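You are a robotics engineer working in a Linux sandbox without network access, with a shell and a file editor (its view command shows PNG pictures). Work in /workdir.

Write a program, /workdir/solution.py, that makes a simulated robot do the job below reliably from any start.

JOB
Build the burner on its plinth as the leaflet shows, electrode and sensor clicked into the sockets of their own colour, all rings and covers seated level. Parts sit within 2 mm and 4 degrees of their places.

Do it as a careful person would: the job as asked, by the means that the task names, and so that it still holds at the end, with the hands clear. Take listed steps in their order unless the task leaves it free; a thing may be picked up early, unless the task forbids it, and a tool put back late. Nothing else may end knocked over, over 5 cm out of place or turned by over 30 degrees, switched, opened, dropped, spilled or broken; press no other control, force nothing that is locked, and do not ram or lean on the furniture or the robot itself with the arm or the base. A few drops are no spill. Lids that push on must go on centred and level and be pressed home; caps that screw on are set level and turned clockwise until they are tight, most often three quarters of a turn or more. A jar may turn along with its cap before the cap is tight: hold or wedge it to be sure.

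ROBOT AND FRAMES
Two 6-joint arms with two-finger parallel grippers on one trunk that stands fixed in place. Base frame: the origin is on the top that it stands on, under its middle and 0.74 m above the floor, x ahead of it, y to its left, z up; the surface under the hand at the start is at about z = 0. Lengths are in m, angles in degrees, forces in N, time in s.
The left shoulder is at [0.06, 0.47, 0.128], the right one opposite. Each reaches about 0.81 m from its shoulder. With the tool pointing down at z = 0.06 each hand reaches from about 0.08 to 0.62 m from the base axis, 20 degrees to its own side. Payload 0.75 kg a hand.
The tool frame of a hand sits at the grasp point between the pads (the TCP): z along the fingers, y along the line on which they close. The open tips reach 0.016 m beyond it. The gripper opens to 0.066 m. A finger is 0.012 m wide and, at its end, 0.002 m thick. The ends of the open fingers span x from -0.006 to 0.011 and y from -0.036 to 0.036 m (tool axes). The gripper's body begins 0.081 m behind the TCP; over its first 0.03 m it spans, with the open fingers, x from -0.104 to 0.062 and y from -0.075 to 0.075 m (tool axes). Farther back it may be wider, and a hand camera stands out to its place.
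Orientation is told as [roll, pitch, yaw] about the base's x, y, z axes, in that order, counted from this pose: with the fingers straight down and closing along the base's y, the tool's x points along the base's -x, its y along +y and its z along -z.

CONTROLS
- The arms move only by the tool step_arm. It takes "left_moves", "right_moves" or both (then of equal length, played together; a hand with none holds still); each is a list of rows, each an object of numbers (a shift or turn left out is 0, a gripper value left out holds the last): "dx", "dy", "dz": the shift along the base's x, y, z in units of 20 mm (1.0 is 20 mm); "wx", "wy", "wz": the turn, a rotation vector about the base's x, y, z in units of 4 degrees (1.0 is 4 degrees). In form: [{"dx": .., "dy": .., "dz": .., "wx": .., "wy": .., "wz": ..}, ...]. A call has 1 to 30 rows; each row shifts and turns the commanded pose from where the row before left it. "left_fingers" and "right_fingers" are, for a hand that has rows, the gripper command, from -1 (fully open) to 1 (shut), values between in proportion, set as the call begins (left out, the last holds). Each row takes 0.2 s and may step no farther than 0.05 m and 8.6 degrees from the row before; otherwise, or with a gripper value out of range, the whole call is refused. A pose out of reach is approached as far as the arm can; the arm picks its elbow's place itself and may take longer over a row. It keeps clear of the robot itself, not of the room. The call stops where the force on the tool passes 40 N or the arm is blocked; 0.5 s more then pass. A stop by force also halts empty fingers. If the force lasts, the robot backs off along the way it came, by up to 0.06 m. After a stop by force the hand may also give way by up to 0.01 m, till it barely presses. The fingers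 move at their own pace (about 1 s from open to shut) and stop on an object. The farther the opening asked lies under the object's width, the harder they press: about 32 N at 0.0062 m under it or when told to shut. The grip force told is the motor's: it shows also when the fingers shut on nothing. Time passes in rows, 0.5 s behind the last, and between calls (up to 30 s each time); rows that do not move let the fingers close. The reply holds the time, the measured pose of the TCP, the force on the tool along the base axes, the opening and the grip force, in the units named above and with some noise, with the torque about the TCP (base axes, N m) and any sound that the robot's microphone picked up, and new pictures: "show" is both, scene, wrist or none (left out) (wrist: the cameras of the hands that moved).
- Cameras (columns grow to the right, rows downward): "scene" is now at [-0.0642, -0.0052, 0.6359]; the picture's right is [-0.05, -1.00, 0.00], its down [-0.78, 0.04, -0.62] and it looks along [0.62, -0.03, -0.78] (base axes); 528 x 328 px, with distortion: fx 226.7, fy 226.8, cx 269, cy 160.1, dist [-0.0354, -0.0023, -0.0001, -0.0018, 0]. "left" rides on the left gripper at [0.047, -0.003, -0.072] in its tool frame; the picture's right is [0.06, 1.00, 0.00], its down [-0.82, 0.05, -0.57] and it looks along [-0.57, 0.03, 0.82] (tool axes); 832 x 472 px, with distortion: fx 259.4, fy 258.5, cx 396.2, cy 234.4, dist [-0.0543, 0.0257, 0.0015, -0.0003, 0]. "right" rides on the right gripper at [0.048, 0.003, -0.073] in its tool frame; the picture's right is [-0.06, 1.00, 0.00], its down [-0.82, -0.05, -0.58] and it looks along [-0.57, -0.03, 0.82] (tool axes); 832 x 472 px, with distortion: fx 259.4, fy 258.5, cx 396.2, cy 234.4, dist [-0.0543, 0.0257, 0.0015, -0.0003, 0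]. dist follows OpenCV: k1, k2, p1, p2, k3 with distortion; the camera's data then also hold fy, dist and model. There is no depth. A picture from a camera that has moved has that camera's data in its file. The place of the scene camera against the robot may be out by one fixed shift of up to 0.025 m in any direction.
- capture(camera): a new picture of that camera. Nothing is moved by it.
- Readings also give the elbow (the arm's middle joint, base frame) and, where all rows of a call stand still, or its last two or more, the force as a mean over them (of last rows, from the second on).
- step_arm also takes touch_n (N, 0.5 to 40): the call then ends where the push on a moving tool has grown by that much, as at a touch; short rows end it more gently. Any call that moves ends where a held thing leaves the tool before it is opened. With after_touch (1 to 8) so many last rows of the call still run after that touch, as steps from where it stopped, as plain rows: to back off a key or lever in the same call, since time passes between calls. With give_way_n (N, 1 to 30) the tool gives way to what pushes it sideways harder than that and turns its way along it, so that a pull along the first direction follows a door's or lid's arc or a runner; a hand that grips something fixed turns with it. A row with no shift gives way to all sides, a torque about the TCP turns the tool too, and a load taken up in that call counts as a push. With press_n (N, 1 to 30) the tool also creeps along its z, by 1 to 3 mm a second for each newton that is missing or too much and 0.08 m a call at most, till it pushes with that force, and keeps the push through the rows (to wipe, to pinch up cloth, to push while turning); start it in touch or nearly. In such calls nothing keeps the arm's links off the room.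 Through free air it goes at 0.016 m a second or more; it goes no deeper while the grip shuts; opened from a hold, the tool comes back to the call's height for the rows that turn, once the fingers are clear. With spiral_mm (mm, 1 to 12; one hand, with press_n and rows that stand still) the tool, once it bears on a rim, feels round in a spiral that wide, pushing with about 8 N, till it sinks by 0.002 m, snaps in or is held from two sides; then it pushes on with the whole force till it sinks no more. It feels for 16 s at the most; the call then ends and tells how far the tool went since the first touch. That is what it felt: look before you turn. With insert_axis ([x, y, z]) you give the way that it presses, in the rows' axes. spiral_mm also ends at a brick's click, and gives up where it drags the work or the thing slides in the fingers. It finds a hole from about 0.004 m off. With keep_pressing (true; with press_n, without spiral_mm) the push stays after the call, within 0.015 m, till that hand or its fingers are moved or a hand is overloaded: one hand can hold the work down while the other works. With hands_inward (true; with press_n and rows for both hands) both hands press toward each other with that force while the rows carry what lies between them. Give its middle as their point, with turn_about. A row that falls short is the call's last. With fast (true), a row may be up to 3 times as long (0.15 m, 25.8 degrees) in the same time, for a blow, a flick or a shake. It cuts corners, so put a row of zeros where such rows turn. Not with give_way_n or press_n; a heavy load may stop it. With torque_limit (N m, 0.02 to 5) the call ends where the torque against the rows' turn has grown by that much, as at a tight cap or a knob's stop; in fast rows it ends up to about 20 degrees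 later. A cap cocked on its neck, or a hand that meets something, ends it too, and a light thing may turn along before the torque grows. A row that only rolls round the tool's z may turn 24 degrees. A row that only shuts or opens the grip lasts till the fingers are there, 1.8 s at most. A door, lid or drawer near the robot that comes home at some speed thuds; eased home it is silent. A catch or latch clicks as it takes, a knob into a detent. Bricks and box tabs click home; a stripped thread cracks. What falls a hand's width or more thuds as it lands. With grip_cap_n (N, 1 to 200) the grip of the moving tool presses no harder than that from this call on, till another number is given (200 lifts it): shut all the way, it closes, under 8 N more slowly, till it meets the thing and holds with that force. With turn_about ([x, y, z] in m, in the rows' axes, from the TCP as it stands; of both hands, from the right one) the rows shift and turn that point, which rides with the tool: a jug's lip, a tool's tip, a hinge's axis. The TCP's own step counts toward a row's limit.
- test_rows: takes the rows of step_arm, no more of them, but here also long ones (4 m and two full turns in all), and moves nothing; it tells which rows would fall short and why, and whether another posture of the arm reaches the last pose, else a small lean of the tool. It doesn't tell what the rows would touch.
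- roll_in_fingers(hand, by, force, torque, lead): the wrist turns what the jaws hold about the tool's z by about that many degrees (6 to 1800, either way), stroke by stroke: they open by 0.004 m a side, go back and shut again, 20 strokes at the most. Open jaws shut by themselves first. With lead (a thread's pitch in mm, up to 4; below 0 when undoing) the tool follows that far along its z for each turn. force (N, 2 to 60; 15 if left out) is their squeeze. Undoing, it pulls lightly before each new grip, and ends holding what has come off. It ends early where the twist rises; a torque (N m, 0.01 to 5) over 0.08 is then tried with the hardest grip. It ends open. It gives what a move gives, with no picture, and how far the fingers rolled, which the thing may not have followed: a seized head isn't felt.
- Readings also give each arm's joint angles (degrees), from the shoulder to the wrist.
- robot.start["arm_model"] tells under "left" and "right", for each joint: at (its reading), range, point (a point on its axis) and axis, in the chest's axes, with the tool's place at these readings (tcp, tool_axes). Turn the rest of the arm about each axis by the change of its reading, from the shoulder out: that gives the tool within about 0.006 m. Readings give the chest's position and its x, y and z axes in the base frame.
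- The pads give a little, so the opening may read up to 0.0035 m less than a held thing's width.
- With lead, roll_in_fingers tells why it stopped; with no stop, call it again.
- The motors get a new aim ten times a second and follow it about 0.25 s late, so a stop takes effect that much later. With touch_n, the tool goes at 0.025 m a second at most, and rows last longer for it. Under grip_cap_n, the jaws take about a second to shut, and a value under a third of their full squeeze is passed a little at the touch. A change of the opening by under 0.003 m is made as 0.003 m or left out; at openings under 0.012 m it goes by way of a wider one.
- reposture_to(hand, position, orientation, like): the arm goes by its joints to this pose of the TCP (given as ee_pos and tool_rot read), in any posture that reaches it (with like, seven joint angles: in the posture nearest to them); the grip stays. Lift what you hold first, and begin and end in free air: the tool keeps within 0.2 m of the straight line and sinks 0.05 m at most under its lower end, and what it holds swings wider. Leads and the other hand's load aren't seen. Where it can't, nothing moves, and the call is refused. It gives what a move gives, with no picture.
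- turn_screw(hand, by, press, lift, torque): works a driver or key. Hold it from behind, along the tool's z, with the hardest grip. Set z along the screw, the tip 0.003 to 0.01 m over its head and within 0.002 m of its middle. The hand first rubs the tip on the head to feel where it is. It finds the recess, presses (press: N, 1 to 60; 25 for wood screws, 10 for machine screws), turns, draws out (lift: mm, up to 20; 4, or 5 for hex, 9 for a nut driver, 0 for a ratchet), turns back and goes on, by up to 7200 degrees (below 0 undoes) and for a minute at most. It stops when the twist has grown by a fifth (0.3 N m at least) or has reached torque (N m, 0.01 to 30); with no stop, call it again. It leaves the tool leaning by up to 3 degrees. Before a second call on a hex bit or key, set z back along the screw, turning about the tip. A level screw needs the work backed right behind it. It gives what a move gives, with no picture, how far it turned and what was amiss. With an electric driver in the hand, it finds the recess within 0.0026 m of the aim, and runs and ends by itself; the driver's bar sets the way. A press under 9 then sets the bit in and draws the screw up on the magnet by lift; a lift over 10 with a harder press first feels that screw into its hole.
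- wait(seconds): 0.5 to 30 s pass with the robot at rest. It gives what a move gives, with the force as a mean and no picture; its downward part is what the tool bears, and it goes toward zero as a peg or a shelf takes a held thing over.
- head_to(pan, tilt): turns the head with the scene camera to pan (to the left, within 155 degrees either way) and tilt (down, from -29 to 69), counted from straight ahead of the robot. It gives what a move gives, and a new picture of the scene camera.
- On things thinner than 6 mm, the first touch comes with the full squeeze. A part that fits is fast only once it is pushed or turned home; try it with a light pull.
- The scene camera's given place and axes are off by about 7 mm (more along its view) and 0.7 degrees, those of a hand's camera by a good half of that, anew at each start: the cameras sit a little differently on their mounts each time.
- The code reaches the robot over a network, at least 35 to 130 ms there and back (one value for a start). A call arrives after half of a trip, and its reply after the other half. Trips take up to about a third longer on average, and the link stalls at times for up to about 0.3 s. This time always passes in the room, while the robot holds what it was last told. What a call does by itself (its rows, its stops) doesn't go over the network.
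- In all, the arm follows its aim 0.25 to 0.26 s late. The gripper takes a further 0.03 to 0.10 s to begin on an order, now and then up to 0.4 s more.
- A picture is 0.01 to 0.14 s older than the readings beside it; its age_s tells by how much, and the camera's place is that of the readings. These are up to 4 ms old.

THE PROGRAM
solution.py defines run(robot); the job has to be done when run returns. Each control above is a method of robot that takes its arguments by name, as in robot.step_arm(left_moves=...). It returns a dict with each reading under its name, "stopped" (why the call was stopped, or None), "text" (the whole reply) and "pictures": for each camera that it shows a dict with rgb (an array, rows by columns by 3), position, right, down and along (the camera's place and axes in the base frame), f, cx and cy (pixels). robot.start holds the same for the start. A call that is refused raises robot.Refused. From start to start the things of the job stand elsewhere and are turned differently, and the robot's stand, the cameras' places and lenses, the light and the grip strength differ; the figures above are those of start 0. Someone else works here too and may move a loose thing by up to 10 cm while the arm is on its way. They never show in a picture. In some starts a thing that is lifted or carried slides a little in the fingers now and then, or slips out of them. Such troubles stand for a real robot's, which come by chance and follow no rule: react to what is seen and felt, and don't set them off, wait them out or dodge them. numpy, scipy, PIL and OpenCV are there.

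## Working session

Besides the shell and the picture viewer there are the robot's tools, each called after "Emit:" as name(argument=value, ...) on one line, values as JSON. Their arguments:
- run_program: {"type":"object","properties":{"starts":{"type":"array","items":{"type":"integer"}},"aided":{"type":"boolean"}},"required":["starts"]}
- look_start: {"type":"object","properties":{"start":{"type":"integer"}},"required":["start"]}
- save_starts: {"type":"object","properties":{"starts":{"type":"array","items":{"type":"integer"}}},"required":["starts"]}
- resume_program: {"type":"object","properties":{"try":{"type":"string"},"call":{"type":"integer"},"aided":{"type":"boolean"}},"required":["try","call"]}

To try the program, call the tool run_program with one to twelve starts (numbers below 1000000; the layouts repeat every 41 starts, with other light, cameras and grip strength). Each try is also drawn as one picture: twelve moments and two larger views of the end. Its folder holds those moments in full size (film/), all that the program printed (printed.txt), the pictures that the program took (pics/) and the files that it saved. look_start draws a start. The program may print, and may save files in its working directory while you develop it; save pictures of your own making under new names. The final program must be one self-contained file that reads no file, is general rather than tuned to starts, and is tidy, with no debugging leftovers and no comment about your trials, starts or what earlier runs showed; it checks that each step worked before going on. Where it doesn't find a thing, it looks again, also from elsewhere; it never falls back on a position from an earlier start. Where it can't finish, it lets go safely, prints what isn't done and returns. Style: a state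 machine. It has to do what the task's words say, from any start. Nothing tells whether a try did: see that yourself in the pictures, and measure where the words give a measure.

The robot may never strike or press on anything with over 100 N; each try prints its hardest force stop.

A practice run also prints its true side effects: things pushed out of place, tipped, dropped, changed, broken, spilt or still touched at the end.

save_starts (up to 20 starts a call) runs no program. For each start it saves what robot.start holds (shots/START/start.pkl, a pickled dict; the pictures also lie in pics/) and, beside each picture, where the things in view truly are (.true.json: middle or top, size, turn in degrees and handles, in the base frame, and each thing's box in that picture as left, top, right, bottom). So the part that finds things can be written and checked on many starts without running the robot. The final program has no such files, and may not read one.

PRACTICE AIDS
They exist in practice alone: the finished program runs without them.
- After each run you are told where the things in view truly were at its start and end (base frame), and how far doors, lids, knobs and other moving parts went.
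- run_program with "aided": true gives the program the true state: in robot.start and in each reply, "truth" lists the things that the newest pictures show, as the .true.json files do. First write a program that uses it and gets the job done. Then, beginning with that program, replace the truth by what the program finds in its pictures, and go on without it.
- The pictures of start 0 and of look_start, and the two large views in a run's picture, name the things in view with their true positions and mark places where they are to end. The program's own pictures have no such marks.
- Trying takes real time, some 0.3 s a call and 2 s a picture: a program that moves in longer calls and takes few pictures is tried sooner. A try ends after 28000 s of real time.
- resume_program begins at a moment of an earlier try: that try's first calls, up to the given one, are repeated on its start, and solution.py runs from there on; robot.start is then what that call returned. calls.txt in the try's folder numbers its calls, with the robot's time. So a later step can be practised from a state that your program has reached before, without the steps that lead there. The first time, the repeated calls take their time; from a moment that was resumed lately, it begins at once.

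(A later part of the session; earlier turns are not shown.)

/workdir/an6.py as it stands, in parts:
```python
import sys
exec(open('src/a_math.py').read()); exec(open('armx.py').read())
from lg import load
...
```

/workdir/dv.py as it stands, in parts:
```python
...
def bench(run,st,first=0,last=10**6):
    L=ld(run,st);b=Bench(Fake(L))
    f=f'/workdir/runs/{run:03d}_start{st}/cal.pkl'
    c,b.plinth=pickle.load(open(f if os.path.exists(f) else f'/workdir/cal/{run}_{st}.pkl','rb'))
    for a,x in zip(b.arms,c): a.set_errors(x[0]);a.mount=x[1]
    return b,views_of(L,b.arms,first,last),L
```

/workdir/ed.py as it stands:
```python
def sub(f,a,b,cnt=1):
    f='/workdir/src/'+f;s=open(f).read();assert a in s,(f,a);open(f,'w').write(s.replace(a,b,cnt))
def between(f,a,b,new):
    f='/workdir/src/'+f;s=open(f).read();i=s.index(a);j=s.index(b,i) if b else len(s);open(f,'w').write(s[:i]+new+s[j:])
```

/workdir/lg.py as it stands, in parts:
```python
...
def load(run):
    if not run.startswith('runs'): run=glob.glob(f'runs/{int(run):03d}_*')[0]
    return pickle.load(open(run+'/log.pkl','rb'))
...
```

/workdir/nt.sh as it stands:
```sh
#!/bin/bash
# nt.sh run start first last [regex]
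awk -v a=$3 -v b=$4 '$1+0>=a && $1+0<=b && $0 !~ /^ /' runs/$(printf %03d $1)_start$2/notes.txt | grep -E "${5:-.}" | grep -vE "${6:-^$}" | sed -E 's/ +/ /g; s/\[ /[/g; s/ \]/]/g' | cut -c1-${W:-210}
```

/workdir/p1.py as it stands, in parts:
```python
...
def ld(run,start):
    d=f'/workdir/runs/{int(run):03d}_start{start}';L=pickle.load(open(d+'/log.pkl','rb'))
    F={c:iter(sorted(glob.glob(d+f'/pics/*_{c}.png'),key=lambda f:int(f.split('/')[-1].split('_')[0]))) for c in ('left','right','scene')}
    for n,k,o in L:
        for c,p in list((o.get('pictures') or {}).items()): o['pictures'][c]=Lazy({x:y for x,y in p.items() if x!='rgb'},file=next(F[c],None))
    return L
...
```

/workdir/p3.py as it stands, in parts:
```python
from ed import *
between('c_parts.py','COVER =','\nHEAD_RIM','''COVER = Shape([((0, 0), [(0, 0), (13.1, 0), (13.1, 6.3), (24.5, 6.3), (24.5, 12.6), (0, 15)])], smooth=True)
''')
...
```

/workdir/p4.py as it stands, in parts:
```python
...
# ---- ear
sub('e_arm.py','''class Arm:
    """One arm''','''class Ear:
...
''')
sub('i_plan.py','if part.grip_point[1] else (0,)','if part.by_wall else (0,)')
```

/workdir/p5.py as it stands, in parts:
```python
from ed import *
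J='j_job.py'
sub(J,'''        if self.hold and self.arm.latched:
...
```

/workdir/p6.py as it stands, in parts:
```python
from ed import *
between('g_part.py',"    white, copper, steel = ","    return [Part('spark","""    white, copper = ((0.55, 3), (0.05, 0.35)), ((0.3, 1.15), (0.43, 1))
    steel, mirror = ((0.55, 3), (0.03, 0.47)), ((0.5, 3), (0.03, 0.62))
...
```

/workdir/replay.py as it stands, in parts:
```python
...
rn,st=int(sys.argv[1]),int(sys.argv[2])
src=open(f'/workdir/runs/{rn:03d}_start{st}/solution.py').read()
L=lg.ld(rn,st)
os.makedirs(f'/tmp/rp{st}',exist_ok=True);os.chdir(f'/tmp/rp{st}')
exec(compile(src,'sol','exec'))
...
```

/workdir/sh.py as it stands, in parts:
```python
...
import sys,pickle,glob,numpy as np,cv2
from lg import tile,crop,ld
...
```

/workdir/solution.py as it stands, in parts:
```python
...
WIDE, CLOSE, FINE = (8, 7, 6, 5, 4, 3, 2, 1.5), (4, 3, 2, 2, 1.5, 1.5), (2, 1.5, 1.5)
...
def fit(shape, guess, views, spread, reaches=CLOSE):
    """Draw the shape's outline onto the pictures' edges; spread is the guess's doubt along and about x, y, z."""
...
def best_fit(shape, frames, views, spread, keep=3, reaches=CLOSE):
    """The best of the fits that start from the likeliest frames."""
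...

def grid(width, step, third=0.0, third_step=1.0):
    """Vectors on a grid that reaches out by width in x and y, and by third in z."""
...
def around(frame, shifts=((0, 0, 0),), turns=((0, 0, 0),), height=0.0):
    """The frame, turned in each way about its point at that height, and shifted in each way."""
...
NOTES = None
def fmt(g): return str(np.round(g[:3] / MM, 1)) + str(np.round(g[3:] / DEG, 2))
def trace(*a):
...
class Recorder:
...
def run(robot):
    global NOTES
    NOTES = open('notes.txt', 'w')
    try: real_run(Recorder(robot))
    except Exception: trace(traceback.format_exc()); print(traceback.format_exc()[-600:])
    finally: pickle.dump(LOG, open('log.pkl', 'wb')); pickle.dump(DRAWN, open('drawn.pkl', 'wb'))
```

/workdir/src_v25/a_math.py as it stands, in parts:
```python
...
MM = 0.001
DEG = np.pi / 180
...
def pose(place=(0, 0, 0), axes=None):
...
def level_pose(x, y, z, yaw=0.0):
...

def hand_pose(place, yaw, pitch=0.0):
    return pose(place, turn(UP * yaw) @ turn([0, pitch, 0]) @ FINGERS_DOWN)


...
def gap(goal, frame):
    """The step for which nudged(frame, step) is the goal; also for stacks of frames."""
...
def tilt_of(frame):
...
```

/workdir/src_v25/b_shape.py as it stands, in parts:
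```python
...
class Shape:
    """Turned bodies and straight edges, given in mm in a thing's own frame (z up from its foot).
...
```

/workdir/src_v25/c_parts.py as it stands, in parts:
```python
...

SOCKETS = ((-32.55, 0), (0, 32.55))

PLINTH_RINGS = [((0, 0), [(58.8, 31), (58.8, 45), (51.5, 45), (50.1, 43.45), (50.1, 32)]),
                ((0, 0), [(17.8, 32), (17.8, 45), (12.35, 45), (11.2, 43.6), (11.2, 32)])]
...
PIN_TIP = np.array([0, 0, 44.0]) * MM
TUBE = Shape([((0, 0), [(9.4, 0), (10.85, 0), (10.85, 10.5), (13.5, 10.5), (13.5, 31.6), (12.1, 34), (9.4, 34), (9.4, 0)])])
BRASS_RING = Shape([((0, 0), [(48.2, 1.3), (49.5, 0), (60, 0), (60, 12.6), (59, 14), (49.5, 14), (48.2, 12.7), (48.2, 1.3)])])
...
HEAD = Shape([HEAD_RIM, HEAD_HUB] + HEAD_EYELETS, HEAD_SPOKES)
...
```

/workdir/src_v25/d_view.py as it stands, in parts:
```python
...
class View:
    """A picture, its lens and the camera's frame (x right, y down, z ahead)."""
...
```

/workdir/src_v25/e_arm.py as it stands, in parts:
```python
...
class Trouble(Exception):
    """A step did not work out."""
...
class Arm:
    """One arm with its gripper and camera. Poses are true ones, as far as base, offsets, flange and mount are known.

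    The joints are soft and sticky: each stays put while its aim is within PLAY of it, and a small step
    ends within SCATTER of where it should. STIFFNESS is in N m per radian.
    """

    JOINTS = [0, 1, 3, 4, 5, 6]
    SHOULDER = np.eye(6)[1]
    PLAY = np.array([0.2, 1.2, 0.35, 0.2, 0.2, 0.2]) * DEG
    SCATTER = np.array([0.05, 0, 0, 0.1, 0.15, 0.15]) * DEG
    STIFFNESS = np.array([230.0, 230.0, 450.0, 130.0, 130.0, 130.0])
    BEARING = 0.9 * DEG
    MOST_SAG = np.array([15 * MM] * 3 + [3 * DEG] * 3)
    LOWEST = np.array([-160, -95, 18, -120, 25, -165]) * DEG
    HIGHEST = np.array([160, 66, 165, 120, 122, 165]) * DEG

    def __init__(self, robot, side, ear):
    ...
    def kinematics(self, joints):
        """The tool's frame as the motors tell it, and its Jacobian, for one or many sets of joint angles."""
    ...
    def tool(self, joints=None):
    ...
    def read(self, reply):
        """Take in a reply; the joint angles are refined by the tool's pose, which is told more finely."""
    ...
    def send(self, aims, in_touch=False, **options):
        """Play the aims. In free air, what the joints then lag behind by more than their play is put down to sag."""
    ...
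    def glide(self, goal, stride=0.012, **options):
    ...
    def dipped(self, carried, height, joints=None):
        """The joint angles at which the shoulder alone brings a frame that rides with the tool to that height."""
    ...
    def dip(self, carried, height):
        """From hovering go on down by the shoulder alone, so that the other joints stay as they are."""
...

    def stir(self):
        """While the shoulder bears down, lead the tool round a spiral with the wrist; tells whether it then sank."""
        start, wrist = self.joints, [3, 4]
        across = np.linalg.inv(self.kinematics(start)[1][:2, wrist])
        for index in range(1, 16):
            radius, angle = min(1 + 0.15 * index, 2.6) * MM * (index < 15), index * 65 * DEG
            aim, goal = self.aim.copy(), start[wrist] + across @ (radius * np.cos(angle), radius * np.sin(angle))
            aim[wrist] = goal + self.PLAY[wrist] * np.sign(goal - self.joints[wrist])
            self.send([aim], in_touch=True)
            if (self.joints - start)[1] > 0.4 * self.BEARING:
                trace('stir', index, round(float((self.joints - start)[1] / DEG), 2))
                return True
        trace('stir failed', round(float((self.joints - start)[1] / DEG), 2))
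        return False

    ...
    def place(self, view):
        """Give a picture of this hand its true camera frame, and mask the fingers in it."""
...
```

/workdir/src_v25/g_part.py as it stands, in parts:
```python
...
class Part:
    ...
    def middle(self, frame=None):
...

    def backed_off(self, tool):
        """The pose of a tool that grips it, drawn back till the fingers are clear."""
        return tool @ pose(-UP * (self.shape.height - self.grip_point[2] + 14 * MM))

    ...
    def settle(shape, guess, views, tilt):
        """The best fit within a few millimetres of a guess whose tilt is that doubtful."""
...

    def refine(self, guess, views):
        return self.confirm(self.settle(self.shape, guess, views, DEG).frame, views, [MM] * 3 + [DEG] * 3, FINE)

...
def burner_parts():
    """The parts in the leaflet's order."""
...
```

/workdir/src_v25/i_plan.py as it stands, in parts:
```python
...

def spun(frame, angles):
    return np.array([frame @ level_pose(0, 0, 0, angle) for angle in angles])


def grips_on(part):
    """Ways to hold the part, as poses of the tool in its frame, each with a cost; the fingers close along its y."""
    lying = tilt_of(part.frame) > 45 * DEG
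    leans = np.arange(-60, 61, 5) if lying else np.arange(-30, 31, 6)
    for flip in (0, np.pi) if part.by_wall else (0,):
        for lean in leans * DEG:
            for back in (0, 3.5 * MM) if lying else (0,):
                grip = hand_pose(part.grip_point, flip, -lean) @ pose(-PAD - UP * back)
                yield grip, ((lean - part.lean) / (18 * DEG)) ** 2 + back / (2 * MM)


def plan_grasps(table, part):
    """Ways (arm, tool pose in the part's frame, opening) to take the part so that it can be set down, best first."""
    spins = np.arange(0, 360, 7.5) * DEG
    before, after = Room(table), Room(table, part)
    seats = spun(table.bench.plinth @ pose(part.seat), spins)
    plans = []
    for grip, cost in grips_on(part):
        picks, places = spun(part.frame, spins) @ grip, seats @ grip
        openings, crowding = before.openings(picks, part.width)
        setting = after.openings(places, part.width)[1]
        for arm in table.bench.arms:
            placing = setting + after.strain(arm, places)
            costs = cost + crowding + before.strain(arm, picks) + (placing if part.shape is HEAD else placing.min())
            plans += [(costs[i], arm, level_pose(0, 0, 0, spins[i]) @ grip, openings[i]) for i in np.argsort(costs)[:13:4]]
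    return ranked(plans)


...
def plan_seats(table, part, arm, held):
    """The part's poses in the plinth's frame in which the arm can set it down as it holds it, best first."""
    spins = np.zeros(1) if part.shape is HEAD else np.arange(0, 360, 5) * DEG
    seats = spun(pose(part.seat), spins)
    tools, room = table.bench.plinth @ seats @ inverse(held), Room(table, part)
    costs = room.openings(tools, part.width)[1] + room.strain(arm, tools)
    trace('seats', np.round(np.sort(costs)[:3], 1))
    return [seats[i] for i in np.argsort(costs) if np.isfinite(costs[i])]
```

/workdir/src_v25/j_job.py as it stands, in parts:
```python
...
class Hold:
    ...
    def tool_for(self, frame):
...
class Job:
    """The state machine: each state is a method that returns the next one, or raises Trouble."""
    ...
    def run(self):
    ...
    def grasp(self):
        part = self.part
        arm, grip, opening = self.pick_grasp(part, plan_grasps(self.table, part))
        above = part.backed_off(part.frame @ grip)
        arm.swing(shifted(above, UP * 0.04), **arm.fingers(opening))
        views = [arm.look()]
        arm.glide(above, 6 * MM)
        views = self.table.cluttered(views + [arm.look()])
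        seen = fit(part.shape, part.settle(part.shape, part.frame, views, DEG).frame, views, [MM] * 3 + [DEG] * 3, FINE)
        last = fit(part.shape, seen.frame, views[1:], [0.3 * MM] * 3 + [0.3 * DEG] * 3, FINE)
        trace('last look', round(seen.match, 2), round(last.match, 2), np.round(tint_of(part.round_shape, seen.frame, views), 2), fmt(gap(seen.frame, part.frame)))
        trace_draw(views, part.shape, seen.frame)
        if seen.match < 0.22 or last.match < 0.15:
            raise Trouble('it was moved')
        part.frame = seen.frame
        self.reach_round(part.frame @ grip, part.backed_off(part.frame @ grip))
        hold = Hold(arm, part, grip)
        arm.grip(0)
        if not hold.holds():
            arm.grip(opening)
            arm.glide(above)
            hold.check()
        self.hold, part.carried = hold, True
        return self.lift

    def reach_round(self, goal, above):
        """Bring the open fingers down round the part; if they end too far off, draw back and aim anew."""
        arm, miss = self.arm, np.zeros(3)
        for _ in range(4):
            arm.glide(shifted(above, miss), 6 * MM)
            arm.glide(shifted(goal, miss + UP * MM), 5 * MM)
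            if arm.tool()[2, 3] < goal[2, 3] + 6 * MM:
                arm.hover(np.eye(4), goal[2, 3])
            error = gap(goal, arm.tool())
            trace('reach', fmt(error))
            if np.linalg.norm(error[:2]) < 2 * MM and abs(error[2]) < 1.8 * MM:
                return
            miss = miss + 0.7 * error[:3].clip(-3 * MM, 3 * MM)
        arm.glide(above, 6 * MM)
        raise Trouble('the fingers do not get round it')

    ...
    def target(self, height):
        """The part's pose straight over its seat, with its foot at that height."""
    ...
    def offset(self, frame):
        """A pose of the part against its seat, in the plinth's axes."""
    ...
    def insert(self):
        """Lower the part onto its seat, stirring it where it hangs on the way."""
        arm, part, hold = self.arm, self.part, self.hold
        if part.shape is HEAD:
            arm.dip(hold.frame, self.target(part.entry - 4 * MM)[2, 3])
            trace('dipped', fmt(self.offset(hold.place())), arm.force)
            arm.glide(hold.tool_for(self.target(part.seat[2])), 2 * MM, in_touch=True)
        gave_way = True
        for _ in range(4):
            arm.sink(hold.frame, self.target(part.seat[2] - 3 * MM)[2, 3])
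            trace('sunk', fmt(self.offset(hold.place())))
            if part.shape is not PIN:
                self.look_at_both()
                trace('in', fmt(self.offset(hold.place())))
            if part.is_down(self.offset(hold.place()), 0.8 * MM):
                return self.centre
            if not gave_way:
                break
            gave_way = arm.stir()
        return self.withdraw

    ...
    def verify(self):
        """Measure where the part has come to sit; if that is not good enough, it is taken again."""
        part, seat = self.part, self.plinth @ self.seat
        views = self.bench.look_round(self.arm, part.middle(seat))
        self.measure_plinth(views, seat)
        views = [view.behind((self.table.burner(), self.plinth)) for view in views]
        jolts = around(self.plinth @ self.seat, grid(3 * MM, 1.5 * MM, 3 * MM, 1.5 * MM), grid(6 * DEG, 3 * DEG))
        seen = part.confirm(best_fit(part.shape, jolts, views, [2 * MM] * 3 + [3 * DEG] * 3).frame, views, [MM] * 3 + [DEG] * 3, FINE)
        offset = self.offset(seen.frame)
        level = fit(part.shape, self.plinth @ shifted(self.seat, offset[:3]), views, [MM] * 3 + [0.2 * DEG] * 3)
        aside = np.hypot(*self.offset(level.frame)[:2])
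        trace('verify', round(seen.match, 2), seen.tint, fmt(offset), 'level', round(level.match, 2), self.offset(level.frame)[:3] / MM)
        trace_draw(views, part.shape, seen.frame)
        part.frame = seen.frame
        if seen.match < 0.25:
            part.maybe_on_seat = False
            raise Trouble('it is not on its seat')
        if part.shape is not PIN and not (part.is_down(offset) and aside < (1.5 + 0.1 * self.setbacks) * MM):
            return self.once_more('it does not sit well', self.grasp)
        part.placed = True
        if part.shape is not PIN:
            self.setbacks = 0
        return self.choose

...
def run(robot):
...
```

```bash
cd /workdir; cat > t45.py <<'EOF'
import glob,pickle,numpy as np,sys
np.set_printoptions(precision=1,suppress=True,linewidth=220,sign=' ',floatmode='fixed')
for f in sorted(glob.glob(f'runs/{int(sys.argv[1]):03d}_*/slides.pkl')):
    for v,tr in pickle.load(open(f,'rb')):
        if v!=sys.argv[2]: continue
        P=[]
        for call,g,h,q,aim in tr:
            c,s=np.cos(h),np.sin(h);P.append((g[2]*1e3,(c*g[0]+s*g[1])*1e3,(-s*g[0]+c*g[1])*1e3,*np.degrees(q-tr[0][3])[[1,2,4]]))
        P=np.array(P)
        if v=='old': print(f[9:16],'z',P[:,0],'rad',P[:,1],'lat',P[:,2],'sh',P[:,3],'el',P[:,4],'wr',P[:,5])
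        else: print(f[9:16],'z',P[:,0].round().astype(int),'rad',P[:,1],'el',P[-1,4].round(1))
EOF
python3 t45.py 26 old; python3 t45.py 26 S
```

```text
start48 z [34.7 20.2 -3.2] rad [ 1.0 -0.8 -3.3] lat [ 0.3  0.3  0.6] sh [ 0.0  1.3  2.5] el [ 0.0  0.4  2.9] wr [ 0.0 -0.4 -3.5]
start48 z [36.0 15.4 -0.5] rad [ 0.6 -2.3 -1.3] lat [-0.2 -0.6 -0.3] sh [ 0.0  1.9  2.4] el [ 0.0  0.4  2.9] wr [ 0.0 -0.2 -3.9]
start48 z [33.5 19.3 -0.5] rad [ 1.2 -0.8 -0.6] lat [ 0.1  0.9 -0.6] sh [ 0.0  1.4  2.5] el [ 0.0  0.1  2.2] wr [ 0.0  0.1 -3.2]
start51 z [36.8 14.8 -3.6] rad [ 1.3  1.1 -4.1] lat [-0.3 -0.6  0.6] sh [ 0.0  2.3  2.7] el [ 0.0 -0.0  2.8] wr [ 0.0 -0.4 -2.8]
start51 z [35.5 16.2 -3.0] rad [ 0.3 -3.0 -2.2] lat [-0.1  0.1  0.3] sh [ 0.0  1.8  2.9] el [ 0.0  0.2  2.2] wr [ 0.0  0.2 -2.8]
start51 z [37.4 16.8 -2.3] rad [ 1.4  0.7 -3.1] lat [-0.1 -0.6  0.3] sh [ 0.0  2.1  2.7] el [ 0.0  0.0  2.7] wr [ 0.0 -0.3 -2.9]
start56 z [34.7 17.3 -4.3] rad [ 3.2 -0.0 -2.6] lat [ 0.3 -0.4  0.7] sh [ 0.0  1.3  2.7] el [ 0.0  0.9  2.6] wr [ 0.0 -0.6 -2.6]
start56 z [35.7 17.3 -4.6] rad [ 0.9 -2.6 -3.5] lat [ 0.5  0.3  0.7] sh [ 0.0  1.7  2.8] el [ 0.0  0.4  2.7] wr [ 0.0  0.0 -3.0]
start56 z [34.6 17.6 -2.5] rad [ 0.7 -2.2 -3.1] lat [ 0.7 -0.4 -1.2] sh [ 0.0  1.5  2.7] el [ 0.0  0.5  2.4] wr [ 0.0 -0.3 -2.7]
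start61 z [ 36.3  17.0   4.5] rad [ 1.1 -2.4 -2.0] lat [ 0.3  0.8 -0.2] sh [ 0.0  1.6  1.7] el [ 0.0  0.6  2.8] wr [ 0.0 -0.0 -2.6]
start61 z [35.6 18.6 -2.2] rad [ 0.8 -2.4 -2.6] lat [ 0.4  0.5  0.5] sh [ 0.0  1.1  2.0] el [ 0.0  1.1  3.4] wr [ 0.0 -0.5 -3.4]
start61 z [ 41.5  15.9   0.7] rad [ 1.7 -1.7 -2.3] lat [ 0.0 -1.6 -1.4] sh [ 0.0  2.1  2.2] el [ 0.0  0.8  3.6] wr [ 0.0 -0.4 -3.4]
start65 z [37.7 18.0 -0.7] rad [ 1.1 -1.2 -4.0] lat [-0.7 -0.7 -0.3] sh [ 0.0  1.8  1.8] el [ 0.0  0.2  3.8] wr [ 0.0  0.1 -3.5]
start65 z [ 38.9  16.2   3.1] rad [ 1.6 -2.0 -2.9] lat [-0.1 -0.1  0.5] sh [ 0.0  1.4  1.9] el [ 0.0  1.4  3.0] wr [ 0.0 -0.8 -2.7]
start65 z [ 36.0  20.1   6.1] rad [ 1.0  0.1 -2.2] lat [ 0.4  1.2 -0.3] sh [ 0.0  1.2  1.7] el [ 0.0  0.7  2.2] wr [ 0.0 -0.8 -2.2]
start48 z [ 36  37  33  29  22  22  21  16  14  12   9   7   0   0] rad [-0.2  2.0  0.4 -0.0 -0.4  0.8  0.5  0.4  0.5 -0.0  1.5  1.5 -0.6  1.0] el 0.3
start48 z [ 34  35  31  24  23  19  16  13  13   9   4   2   2] rad [-0.8  1.8  0.4 -0.6  1.1  0.8 -0.2 -0.2  1.1  1.1 -0.9  0.3  1.4] el 0.1
start48 z [34 35 28 26 24 20 16 15 10 10  8  3 -2] rad [-0.4  2.1 -0.9  0.5  0.9  0.5  0.0 -0.0 -0.1  1.7  1.3 -0.3  0.8] el 0.3
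start51 z [35 34 28 24 23 20 17 15 15  9  6  3 -2] rad [ 0.3  0.9 -1.1 -1.1  1.1 -0.4 -0.7  0.7  0.6 -0.0  1.4  0.0  0.5] el 0.5
start51 z [ 32  32  27  24  17  18  17   9   9   9   1   0] rad [-1.4  0.6  1.2 -0.1 -0.7  1.8  1.3 -2.0 -0.1  2.1  0.5  0.7] el 0.4
start51 z [ 33  32  26  24  21  19  15  12  10   4   4   0] rad [ 0.0 -0.4  0.6  1.1  0.3  0.2  1.5  1.0  0.7 -0.1  2.9  0.8] el 0.3
start56 z [35 32 32 24 23 22 15 15 14  9  6  2 -1] rad [ 0.2  0.3  0.8 -0.4  0.9  1.4 -0.6  1.0  2.0  0.9  0.6  0.2 -0.1] el 0.2
start56 z [ 35  35  32  24  24  17  17  17  13   8   4   3   2] rad [ 0.1  0.4  2.0  0.5  0.5 -1.2  1.1  1.3  0.8  0.3 -0.4  1.2  1.8] el 0.2
start56 z [35 35 30 28 22 20 19 15 10 10  7  5 -1] rad [-0.2  1.3  1.4  1.2 -0.4  0.9  0.7  0.3 -0.4  2.1  1.9  1.7  0.6] el 0.5
start61 z [33 32 30 27 19 18 17  8  8  8  5 -3] rad [ 0.1  0.2 -1.0  2.3  0.5  0.2  0.1  0.2  0.9  1.3  0.3  0.9] el 0.4
start61 z [ 38  35  30  28  27  25  21  19  11  11   9   8   2   2] rad [ 0.4 -0.4 -0.9 -0.6  0.5  1.4  0.3  0.2 -0.7  0.9  0.2 -0.9  0.4  1.2] el 0.9
start61 z [32 33 31 23 18 18 15 11 10  8  3 -3] rad [-0.7  2.9  3.1  2.1  2.0  1.7  0.7  0.1  1.3  1.9  2.3  1.8] el 1.1
start65 z [33 34 32 23 23 20 19  9  9  8  8  6 -3] rad [-0.6  1.1  1.3  0.2 -0.2  1.1  1.5 -0.4  1.1  1.8  1.2  1.2  0.2] el 0.5
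start65 z [ 33  33  33  27  24  17  14  11  11   6   2   0] rad [ 0.0 -0.1  0.2  2.1  2.1  0.9  0.8  0.8  0.7  0.4 -0.5  3.8] el 0.7
start65 z [ 38  39  37  36  27  24  22  16  14  12  12   4   1   0] rad [ 0.6  1.0  0.8  0.9  0.8  2.1  2.3  1.9  1.9  1.6  2.7  1.4  0.8  1.0] el 0.8
```

```bash
cd /workdir; cat > t46.py <<'EOF'
import glob,pickle,numpy as np,sys
np.set_printoptions(precision=1,suppress=True,linewidth=220,sign=' ',floatmode='fixed')
for V in sys.argv[2:]:
  T=[]
  for f in sorted(glob.glob(f'runs/{int(sys.argv[1]):03d}_*/slides.pkl')):
    for v,tr in pickle.load(open(f,'rb')):
        if v!=V: continue
        P=[]
        for call,g,h,q,aim in tr:
            c,s=np.cos(h),np.sin(h);P.append((g[2]*1e3,np.degrees(-s*g[3]+c*g[4]),np.degrees(c*g[3]+s*g[4])))
        P=np.array(P)[::-1];T.append([np.interp(z,P[:,0],P[:,k]) for k in (1,2) for z in (33,22,10,1)])
  print(V,np.mean(T,0),np.std(T,0))
EOF
python3 t46.py 26 old S; python3 st.py 23 25 2>&1 | tail -30
```

```text
old [-1.8 -0.7 -0.1 -0.0  0.0  0.0 -0.0 -0.0] [ 0.3  0.4  0.3  0.2  0.2  0.2  0.2  0.2]
S [-2.6 -1.8 -1.0 -0.6 -0.0 -0.1 -0.0  0.0] [ 0.3  0.4  0.3  0.3  0.2  0.1  0.1  0.1]
brass ring search 46 low [0.13 0.13 0.15 0.39 0.42] med 0.49
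brass ring verify 24 low [0.34 0.35 0.35 0.35 0.36] med 0.38
flame sensor hold 99 low [0.17 0.22 0.24 0.26 0.27] med 0.44
flame sensor inspect 31 low [0.33 0.34 0.34 0.34 0.34] med 0.44
flame sensor look1 31 low [0.05 0.07 0.22 0.24 0.25] med 0.51
flame sensor look2 31 low [0.   0.   0.02 0.02 0.03] med 0.49
flame sensor plinth 113 low [0.45 0.45 0.46 0.47 0.48] med 0.6
flame sensor search 33 low [0.35 0.36 0.37 0.39 0.4 ] med 0.84
flame sensor verify 26 low [0.22 0.37 0.4  0.41 0.42] med 0.48
mixing tube hold 145 low [0.13 0.14 0.18 0.19 0.22] med 0.54
mixing tube inspect 33 low [0.16 0.33 0.34 0.36 0.36] med 0.54
mixing tube look1 33 low [0.27 0.32 0.33 0.34 0.35] med 0.54
mixing tube look2 33 low [0.28 0.29 0.33 0.33 0.34] med 0.53
mixing tube plinth 145 low [0.39 0.42 0.42 0.43 0.46] med 0.57
mixing tube search 42 low [0.33 0.34 0.36 0.37 0.37] med 0.44
mixing tube verify 25 low [0.38 0.52 0.52 0.55 0.57] med 0.65
spark electrode hold 104 low [0.14 0.15 0.18 0.2  0.24] med 0.44
spark electrode inspect 24 low [0.41 0.43 0.43 0.45 0.45] med 0.51
spark electrode look1 24 low [0.38 0.38 0.43 0.45 0.46] med 0.5
spark electrode look2 24 low [0.34 0.36 0.41 0.42 0.42] med 0.46
spark electrode plinth 116 low [0.47 0.48 0.49 0.49 0.5 ] med 0.58
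spark electrode search 24 low [0.64 0.66 0.71 0.71 0.71] med 0.81
spark electrode verify 24 low [0.36 0.39 0.42 0.43 0.44] med 0.5
spoked head hold 134 low [0.18 0.18 0.18 0.19 0.19] med 0.54
spoked head inspect 24 low [0.41 0.45 0.49 0.49 0.51] med 0.54
spoked head look1 24 low [0.51 0.58 0.58 0.6  0.6 ] med 0.63
spoked head look2 24 low [0.48 0.5  0.54 0.56 0.57] med 0.6
spoked head plinth 134 low [0.34 0.41 0.41 0.41 0.42] med 0.53
spoked head search 42 low [0.41 0.42 0.43 0.44 0.45] med 0.49
spoked head verify 24 low [0.45 0.45 0.47 0.5  0.5 ] med 0.54
```

```bash
cd /workdir; python3 sh.py 25:102:200:211 25:61:205:225 4; W=200 ./nt.sh 25 61 205 345 "inspect|last look|reach|SETBACK|sunk| in |stir|heard|verify|plans|seats"
```

```text
207 311.2 heard ['heard: snap'] 2
210 315.0 plans [(26.0, 'left', 60, 41), (32.2, 'left', 60, 41), (55.8, 'left', 55, 41), (58.1, 'left', 55, 41)]
210 315.0 == inspect mixing tube
211 315.0 allows left hand would fall short: row 8, 9, 10 (row 8: the arm would meet the robot's body; short by 0.018 m and 2.0 degrees; no clear posture reaches the last pose from here; it does with 
217 324.9 inspect 0.41 [0.96 0.18] [0.073 -1.218 0.178] [0.22 0.099 0.013] 90.9
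217 324.9 plans [(19.0, 'left', 60, 41), (21.7, 'left', 60, 41), (27.6, 'left', 55, 41), (28.7, 'right', 60, 36)]
222 333.6 last look 0.33 0.32 [0.95 0.18] [0.1 2.7 -6.9][3.3 0.04 0.56]
229 341.6 reach [2.2 2. -2.8][0.53 0.01 0.05]
236 349.7 reach [-1.8 -0.4 -2.9][0.85 0.29 0.13]
243 357.5 reach [-0.8 1.2 -3.][1.04 0.35 -0.19]
250 365.3 reach [-1.5 -0.1 -2.8][1.04 0.43 -0.21]
251 366.7 SETBACK the fingers do not get round it
280 399.2 plans [(29.3, 'left', 60, 41), (37.1, 'left', 60, 41), (65.3, 'right', 60, 41), (70.2, 'right', 60, 41)]
280 399.2 == inspect mixing tube
283 423.1 allows left hand would fall short: row 13, 14, 15 (row 13: the arm would meet the robot's body; short by 0.015 m and 2.0 degrees; no clear posture reaches the last pose from here; it does wi
289 430.5 inspect 0.33 [0.97 0.18] [0.349 -0.6 0.405] [0.22 0.1 0.013] 87.8
289 430.5 plans [(17.3, 'left', 60, 41), (18.0, 'left', 60, 41), (18.4, 'left', 55, 41), (19.4, 'right', 60, 41)]
290 430.5 allows left hand would fall short: row 7 (row 7: the arm would meet the robot's body; short by 0.004 m and 0.0 degrees; another posture of the arm reaches the last pose)
291 430.5 allows left hand would fall short: row 7 (row 7: the arm would meet the robot's body; short by 0.006 m and 0.0 degrees; another posture of the arm reaches the last pose)
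292 430.5 allows left hand would fall short: row 5, 7 (row 5: the arm would meet the robot's body; short by 0.003 m and 5.0 degrees; no clear posture reaches the last pose from here; it does with the 
293 430.5 allows left hand would fall short: row 5, 7 (row 5: the arm would meet the robot's body; short by 0.003 m and 4.0 degrees; another posture of the arm reaches the last pose)
298 440.0 last look 0.33 0.34 [0.84 0.22] [-0.3 1. -6.6][3.38 0.02 0.66]
305 446.7 reach [1. -0.3 -1.3][-0.08 0.08 -0.1]
309 452.0 seats [12.9 13.6 14.6]
324 471.5 sunk [-1.1 -1.2 6.2][-0.73 1.25 0.99]
325 472.3 in [-3.3 -5.6 6.5][-2.59 2.22 0.76]
329 475.7 stir 4 0.4
330 476.7 sunk [-3.8 -6.6 6.3][-2.94 4.34 1.7]
331 477.5 in [-3.3 -6.6 6.5][-1.71 4.03 2.01]
341 485.8 heard ['heard: pop'] 1
341 485.8 stir 10 0.68
342 486.8 sunk [-3.6 -8.7 1.9][-2.27 5.59 3.04]
343 487.6 in [-3.6 -7.5 2.4][-0.12 4.67 3.2]
345 489.7 heard ['heard: snap'] 2
```

View /workdir/v/a.png

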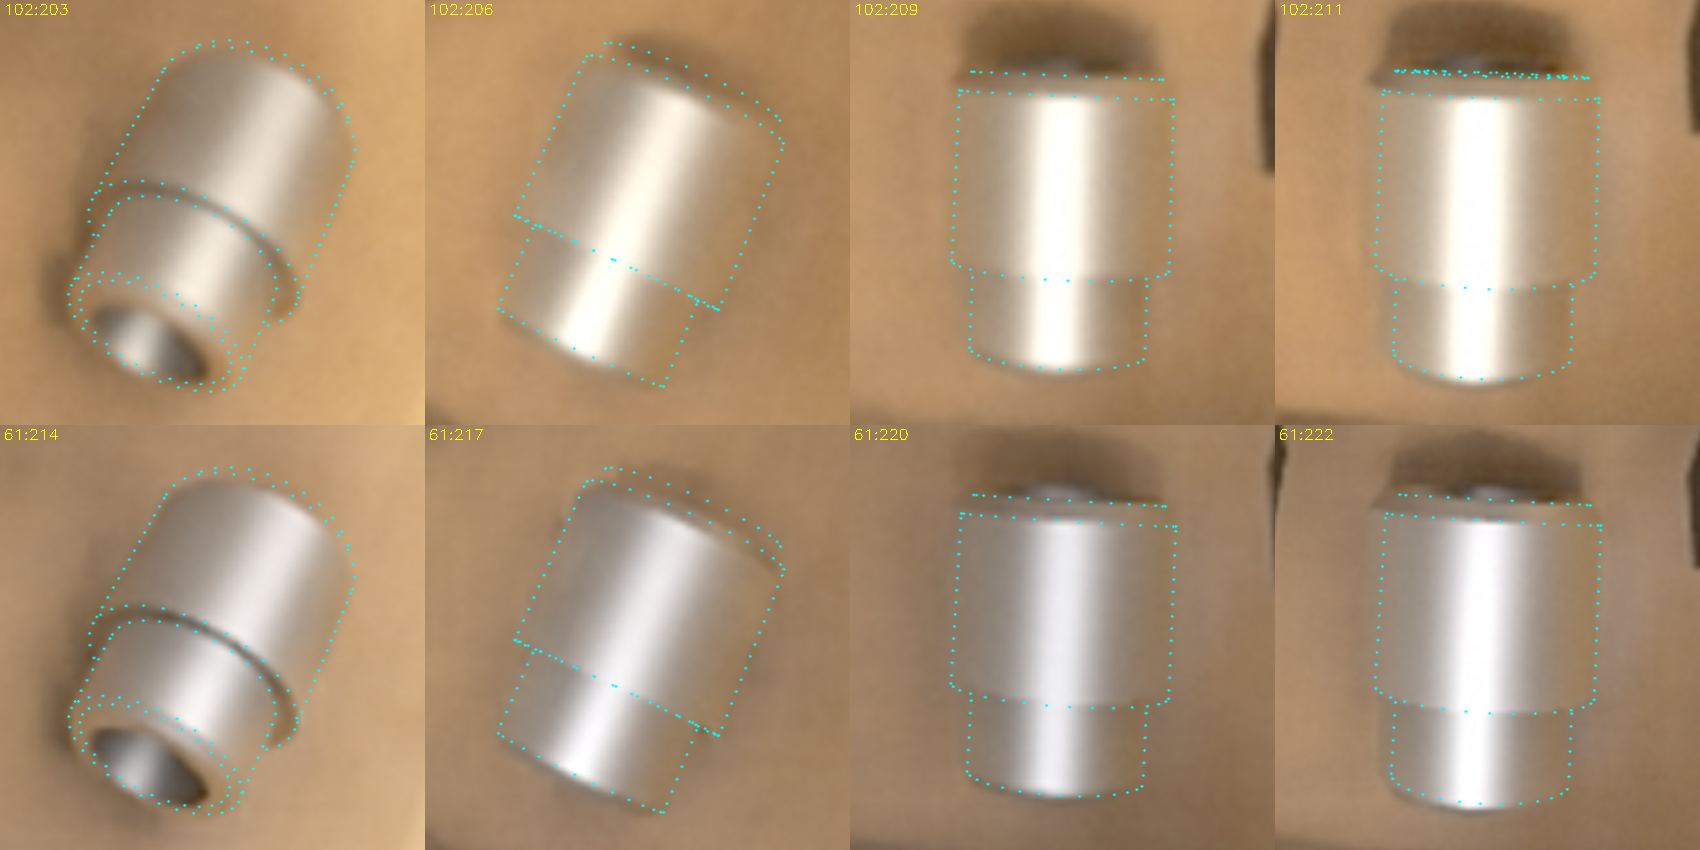

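```bash
cd /workdir; cat > /tmp/e1.py <<'EOF'
import sys; sys.path.insert(0,'/workdir')
from ed import *
sub('e_arm.py','''    def stir(self):
''','''    def slide(self, goal, carried, height):
        """Dip through the goal and on to that height, or till held up, in short steps that the wrist keeps plumb."""
        trace_history = []
        for _ in range(20):
            now, lags = (self.tool() @ carried)[2, 3], self.aim - self.joints
            trace_history.append((round((now - height) / MM), round(float(np.hypot(*gap(goal, self.tool() @ carried)[:2]) / MM), 1)))
            if now < height + 2 * MM or lags[1] > self.drag + self.BEARING:
                break
            ahead = self.tool(self.dipped(carried, min(now - 3 * MM, goal[2, 3]))) @ carried
            step = np.zeros(6)
            step[self.WRIST] = self.wrist_turns() @ (goal - ahead)[:2, 3]
            lead = np.clip(lags * np.sign(step), 0.7 * self.PLAY, 2 * self.PLAY)
            aim = np.where(np.abs(step) > 0.1 * DEG, self.joints + step + np.sign(step) * lead, self.aim)
            aim[1] = self.joints[1] + max(lags[1], self.drag) + self.BEARING / 2
            self.send([(self.aim + aim) / 2, aim], in_touch=True)
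        trace('slide', *trace_history)

    def wrist_turns(self):
        """The matrix that turns a level shift of the tool into turns of the wrist's first two joints."""
        return np.linalg.inv(self.kinematics(self.joints)[1][:2, self.WRIST])

    def stir(self):
''')
sub('e_arm.py','''        start, wrist = self.joints, [3, 4]
        across = np.linalg.inv(self.kinematics(start)[1][:2, wrist])
''','''        start, wrist, across = self.joints, self.WRIST, self.wrist_turns()
''')
sub('e_arm.py','''    SHOULDER = np.eye(6)[1]
''','''    SHOULDER, WRIST = np.eye(6)[1], [3, 4]
''')
sub('j_job.py','''            arm.dip(hold.frame, self.target(part.entry - 4 * MM)[2, 3])
            trace('dipped', fmt(self.offset(hold.place())), arm.force)
            arm.glide(hold.tool_for(self.target(part.seat[2])), 2 * MM, in_touch=True)
''','''            arm.slide(self.target(part.entry), hold.frame, self.target(part.seat[2])[2, 3])
            trace('dipped', fmt(self.offset(hold.place())), arm.force)
''')
# standing a lying tube up
sub('c_parts.py','''PLINTH_RINGS =''','''STANDS = np.array([(x, y, 31.5) for x in (-68, 68) for y in (-68, 68)]) * MM

PLINTH_RINGS =''')
sub('c_parts.py','''SOCKETS = ((-32.55, 0), (0, 32.55))

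''','''SOCKETS = ((-32.55, 0), (0, 32.55))
''')
sub('g_part.py','''    def backed_off(self, tool):
''','''    def lies(self):
        return tilt_of(self.frame) > 45 * DEG

    def seats(self, spins):
        """Its poses on the plinth when it is set down; a lying tube is first stood up on one of the plinth's corners."""
        return np.vstack([spun(pose(place), spins) for place in (STANDS if self.shape is TUBE and self.lies() else [self.seat])])

    def backed_off(self, tool):
''')
sub('g_part.py','''    def refine(self, guess, views):
''','''    def follow(self, views):
        """The best fit near where it was measured; on its side it shows its height poorly, and is left at that."""
        if self.lies():
            spread = [2 * MM, 2 * MM, 0.02 * MM, 0.02 * DEG, 0.02 * DEG, DEG]
            return best_fit(self.shape, around(self.frame, grid(2.4 * MM, 0.8 * MM)), views, spread)
        return fit(self.shape, self.settle(self.shape, self.frame, views, DEG).frame, views, [MM] * 3 + [DEG] * 3, FINE)

    def refine(self, guess, views):
''')
sub('i_plan.py','''def spun(frame, angles):
    return np.array([frame @ level_pose(0, 0, 0, angle) for angle in angles])


''','')
sub('a_math.py','''def hand_pose(''','''def spun(frame, angles):
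    return np.array([frame @ level_pose(0, 0, 0, angle) for angle in angles])


def hand_pose(''')
sub('i_plan.py','''    lying = tilt_of(part.frame) > 45 * DEG
    leans = np.arange(-60, 61, 5) if lying else np.arange(-30, 31, 6)
''','''    leans = np.arange(-60, 61, 5) if part.lies() else np.arange(-30, 31, 6)
''')
sub('i_plan.py','if lying else (0,)','if part.lies() else (0,)')
sub('i_plan.py','seats = spun(table.bench.plinth @ pose(part.seat), spins)','seats = table.bench.plinth @ part.seats(spins)')
sub('i_plan.py','''    spins = np.zeros(1) if part.shape is HEAD else np.arange(0, 360, 5) * DEG
    seats = spun(pose(part.seat), spins)
''','''    seats = part.seats(np.zeros(1) if part.shape is HEAD else np.arange(0, 360, 5) * DEG)
''')
sub('j_job.py','''        seen = fit(part.shape, part.settle(part.shape, part.frame, views, DEG).frame, views, [MM] * 3 + [DEG] * 3, FINE)
''','''        seen = part.follow(views)
''')
sub('j_job.py','''        self.reach_round(part.frame @ grip, part.backed_off(part.frame @ grip))
''','''        self.reach_round(part.frame @ grip, part.backed_off(part.frame @ grip), max(1.8 * MM, 0.08 * part.shape.height))
''')
sub('j_job.py','def reach_round(self, goal, above):','def reach_round(self, goal, above, depth_slack=1.8 * MM):')
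sub('j_job.py','abs(error[2]) < 1.8 * MM','abs(error[2]) < depth_slack')
sub('j_job.py','''            raise Trouble('it is not on its seat')
''','''            raise Trouble('it is not on its seat')
        if not np.allclose(self.seat[:3, 3], part.seat):
            return self.inspect
''')
EOF
python3 /tmp/e1.py; grep -n "part.seat\[2\]" src/*.py
cat > t47.py <<'EOF'
# replay a run's own solution and dump the inputs of last looks and inspections of the tube
import sys,pickle,os,lg
rn,st,last=map(int,sys.argv[1:4])
src=open(f'/workdir/runs/{rn:03d}_start{st}/solution.py').read();L=lg.ld(rn,st)[:last]
os.makedirs(f'/tmp/rp{st}',exist_ok=True);os.chdir(f'/tmp/rp{st}')
exec(compile(src,'sol','exec'));NOTES=open('notes.txt','w')
OUT=[];_d=trace_draw
def trace_draw(views,shape,frame,at=None):
    if shape is TUBE and len(views)==2:
        OUT.append(dict(views=[dict(call=v.call,side=v.arm.side,frame=v.frame,open=np.packbits(v.open),bright=v.brightness) for v in views],prior=JOB.part.frame,frame=frame,plinth=JOB.bench.plinth,holder=JOB.table.holder))
JOB=Job(Recorder(None,L))
try: JOB.run()
except BaseException as e: print('ended',repr(e))
pickle.dump(OUT,open(f'/workdir/snaps/tube_{rn}_{st}.pkl','wb'));print(len(OUT))
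EOF
(timeout 560 python3 t47.py 25 102 600 & timeout 560 python3 t47.py 25 61 360; wait)
```

```text
src/j_job.py:243:            if arm.allows(above, hold.tool_for(self.target(part.seat[2])), margin=margin):
src/j_job.py:275:            arm.slide(self.target(part.entry), hold.frame, self.target(part.seat[2])[2, 3])
src/j_job.py:279:            arm.sink(hold.frame, self.target(part.seat[2] - 3 * MM)[2, 3])
src/j_job.py:296:            self.steer(self.part.seat[2] + offset[2])
mixing tube: the fingers do not get round it
ended KeyboardInterrupt()
5
mixing tube: the fingers do not get round it
mixing tube: the fingers do not get round it
mixing tube: the fingers do not get round it
mixing tube: the fingers do not get round it
mixing tube: it does not go home
mixing tube: it does not sit well
ended KeyboardInterrupt()
12
```

```bash
cd /workdir; cat > t48.py <<'EOF'
import sys,pickle,glob,lg
exec(''.join(open(f).read() for f in sorted(glob.glob('/workdir/src/*.py'))))
def trace(*a):pass
def trace_tint(s,t):pass
np.set_printoptions(precision=1,suppress=True,linewidth=200)
T2=Shape([((0, 0), [(7.05, 0), (10.85, 0), (10.85, 10.5), (13.5, 10.5), (13.5, 31.6), (12.1, 34), (9.4, 34), (7.05, 0)])])
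T3=Shape([((0, 0), [(7.05, 0), (9.7,0),(10.85, 1.2), (10.85, 10.5), (13.5, 10.5), (13.5, 31.6), (12.1, 34), (9.4, 34), (7.05, 0)])])
for st in (61,102):
    L=lg.ld(25,st)
    for rec in pickle.load(open(f'snaps/tube_25_{st}.pkl','rb')):
        views=[]
        for v in rec['views']:
            w=View(L[v['call']][2]['pictures'][v['side']]);w.frame=v['frame'];w.open=np.unpackbits(v['open']).reshape(w.open.shape);w.brightness=v['bright'];views.append(w)
        out=[]
        for shape in (TUBE,T2,T3):
            p=burner_parts()[2];p.shape=shape;p.frame=rec['prior']
            kind='look' if views[1].frame is not None and rec['views'][1]['call']-rec['views'][0]['call']<3 else 'insp'
            if kind=='look':
                s=p.follow(views);l=fit(shape,s.frame,views[1:],[.3*MM]*3+[.3*DEG]*3,FINE)
                out.append(f'{s.match:.2f} {l.match:.2f} {(p.middle(s.frame)-p.middle())/MM}')
            else:
                s=p.settle(shape,rec['frame'],views,2*DEG);s=fit(shape,s.frame,views,[MM]*3+[DEG]*3,FINE)
                out.append(f'{s.match:.2f} {p.middle(s.frame)/MM} {tilt_of(s.frame)/DEG:.0f}')
        print(st,rec['views'][1]['call'],kind,' | '.join(out))
EOF
python3 t48.py
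```

```text
61 217 insp 0.41 [220.1  81.9  13. ] 91 | 0.42 [220.1  81.9  13.1] 90 | 0.39 [220.1  83.4  13.3] 91
61 222 look 0.23 0.23 [ 0.1  1.5 -0. ] | 0.23 0.23 [ 0.1  1.5 -0. ] | 0.33 0.35 [ 0.1  1.4 -0. ]
61 289 insp 0.34 [220.4  82.5  13.1] 87 | 0.35 [220.1  82.9  12.8] 88 | 0.41 [220.1  83.1  13.1] 90
61 298 look 0.28 0.32 [-0.1  0.4 -0. ] | 0.28 0.32 [-0.1  0.4 -0. ] | 0.34 0.39 [-0.1  0.3 -0. ]
61 353 insp 0.60 [369.9 -20.   49.8] 1 | 0.60 [369.9 -20.   49.8] 1 | 0.60 [369.9 -20.1  49.8] 1
102 206 insp 0.38 [220.8  81.2  12.5] 92 | 0.37 [220.8  81.2  12.5] 91 | 0.33 [220.8  82.5  13.1] 91
102 211 look 0.24 0.27 [-0.2  1.8 -0. ] | 0.24 0.27 [-0.2  1.8 -0. ] | 0.30 0.33 [-0.2  1.8 -0. ]
102 278 insp 0.36 [220.7  81.2  12.6] 92 | 0.36 [220.7  81.2  12.6] 91 | 0.33 [220.7  82.8  13.6] 93
102 283 look 0.25 0.25 [-0.   1.5  0. ] | 0.25 0.25 [-0.   1.5  0. ] | 0.31 0.34 [ 0.   1.4 -0. ]
102 350 insp 0.34 [221.1  80.9  11.3] 88 | 0.33 [220.9  80.9  11.2] 87 | 0.36 [220.9  82.4  13. ] 90
102 355 look 0.23 0.21 [-0.4  1.1 -0. ] | 0.23 0.21 [-0.4  1.1 -0. ] | 0.29 0.29 [-0.4  1.2  0. ]
102 422 insp 0.37 [220.7  81.2  12.8] 92 | 0.37 [220.7  81.3  12.8] 93 | 0.35 [220.7  82.4  13. ] 91
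102 428 look 0.20 0.20 [-0.2  1.6 -0. ] | 0.20 0.20 [-0.2  1.6 -0. ] | 0.27 0.28 [-0.2  1.6 -0. ]
102 490 insp 0.37 [220.7  81.1  12.7] 92 | 0.37 [220.7  81.   12.6] 91 | 0.37 [220.7  82.5  13. ] 91
102 495 look 0.26 0.24 [-0.1  1.8  0. ] | 0.26 0.24 [-0.1  1.8  0. ] | 0.33 0.33 [-0.1  1.8 -0. ]
102 584 insp 0.54 [358.9 -18.2  54.3] 18 | 0.55 [358.9 -18.3  54.3] 18 | 0.56 [359.  -18.4  54.3] 18
102 592 look 0.56 0.51 [-0.9  0.2  3.1] | 0.56 0.51 [-0.9  0.2  3.1] | 0.54 0.52 [-0.8  0.2  3.1]
```

```bash
cd /workdir; python3 - <<'EOF'
from ed import *
sub('c_parts.py',"TUBE = Shape([((0, 0), [(9.4, 0), (10.85, 0), (10.85, 10.5), (13.5, 10.5), (13.5, 31.6), (12.1, 34), (9.4, 34), (9.4, 0)])])",
"TUBE = Shape([((0, 0), [(7.05, 0), (9.7, 0), (10.85, 1.2), (10.85, 10.5), (13.5, 10.5), (13.5, 31.6), (12.1, 34), (9.4, 34),\n                        (7.05, 0)])])")
EOF
cat t34.py; (timeout 500 python3 t34.py 25:61 25:41 25:46 > o1.txt & timeout 500 python3 t34.py 25:102 25:51 25:48 > o2.txt; wait); cat o1.txt o2.txt | cut -c1-250
```

```text
# search regression: t34.py run:start ...
from dv import *
import dv,re
for a in sys.argv[1:]:
    rn,st=map(int,a.split(':'))
    N=open(f'runs/{rn:03d}_start{st}/notes.txt').read().split('\n')
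    S=[(int(l.split()[0]),l.split()[3]) for l in N if ' == ' in l]
    c0=[c for c,n in S if n=='survey'][0];c1=[c for c,n in S if n=='choose'][0]
    b,V,L=bench(rn,st,0,c1);tb=Table(b);b.views=[v for v in V if v.call<=c0][-12:];tb.assign_sockets();V=[v for v in V if v.call>c0]
    out=[];dv.trace=lambda *a: out.append(a)
    tb.find_plinth(V);tb.find_fixtures(V);tb.search_all(V)
    T=np.array([v['centre'] for k,v in truth0(st%41).items()])
    print(st,*[f"{o[1].split()[-1]} {o[2]:.2f}/{np.linalg.norm(T-o[3][0],axis=1).min()*1e3:.0f}" if o[3] else o[1]+' NONE' for o in out if o[0]=='search'],flush=True)
    del V,b,tb
61 ring 0.57/4 head 0.54/6 ring 0.50/7 cover 0.68/5 crown 0.54/3 tube 0.40/6 electrode 0.66/3 sensor 0.76/4
41 ring 0.63/7 head 0.45/12 ring 0.51/10 cover 0.62/5 crown 0.56/7 tube 0.44/6 electrode 0.93/8 sensor 0.97/7
46 ring 0.61/3 head 0.52/6 ring 0.46/8 cover 0.56/2 crown 0.61/2 tube 0.45/4 electrode 0.91/3 sensor 1.02/2
102 ring 0.58/4 head 0.47/5 ring 0.43/6 cover 0.65/4 crown 0.58/3 tube 0.39/5 electrode 0.64/2 sensor 0.85/3
51 ring 0.59/3 head 0.48/3 ring 0.56/2 cover 0.71/4 crown 0.59/3 tube 0.42/2 electrode 0.78/3 sensor 0.94/3
48 ring 0.63/6 head 0.52/4 ring 0.49/3 cover 0.70/6 crown 0.62/6 tube 0.50/5 electrode 0.89/6 sensor 0.88/6
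```

```bash
cd /workdir; python3 - <<'EOF'
from ed import *
sub('j_job.py','''        if not np.allclose(self.seat[:3, 3], part.seat):
            return self.inspect
''','''        only_stood_up = not np.allclose(self.seat[:3, 3], part.seat)
        if only_stood_up:
            return self.grasp
''')
EOF
python3 build.py dev
```

```text
1862 lines
```

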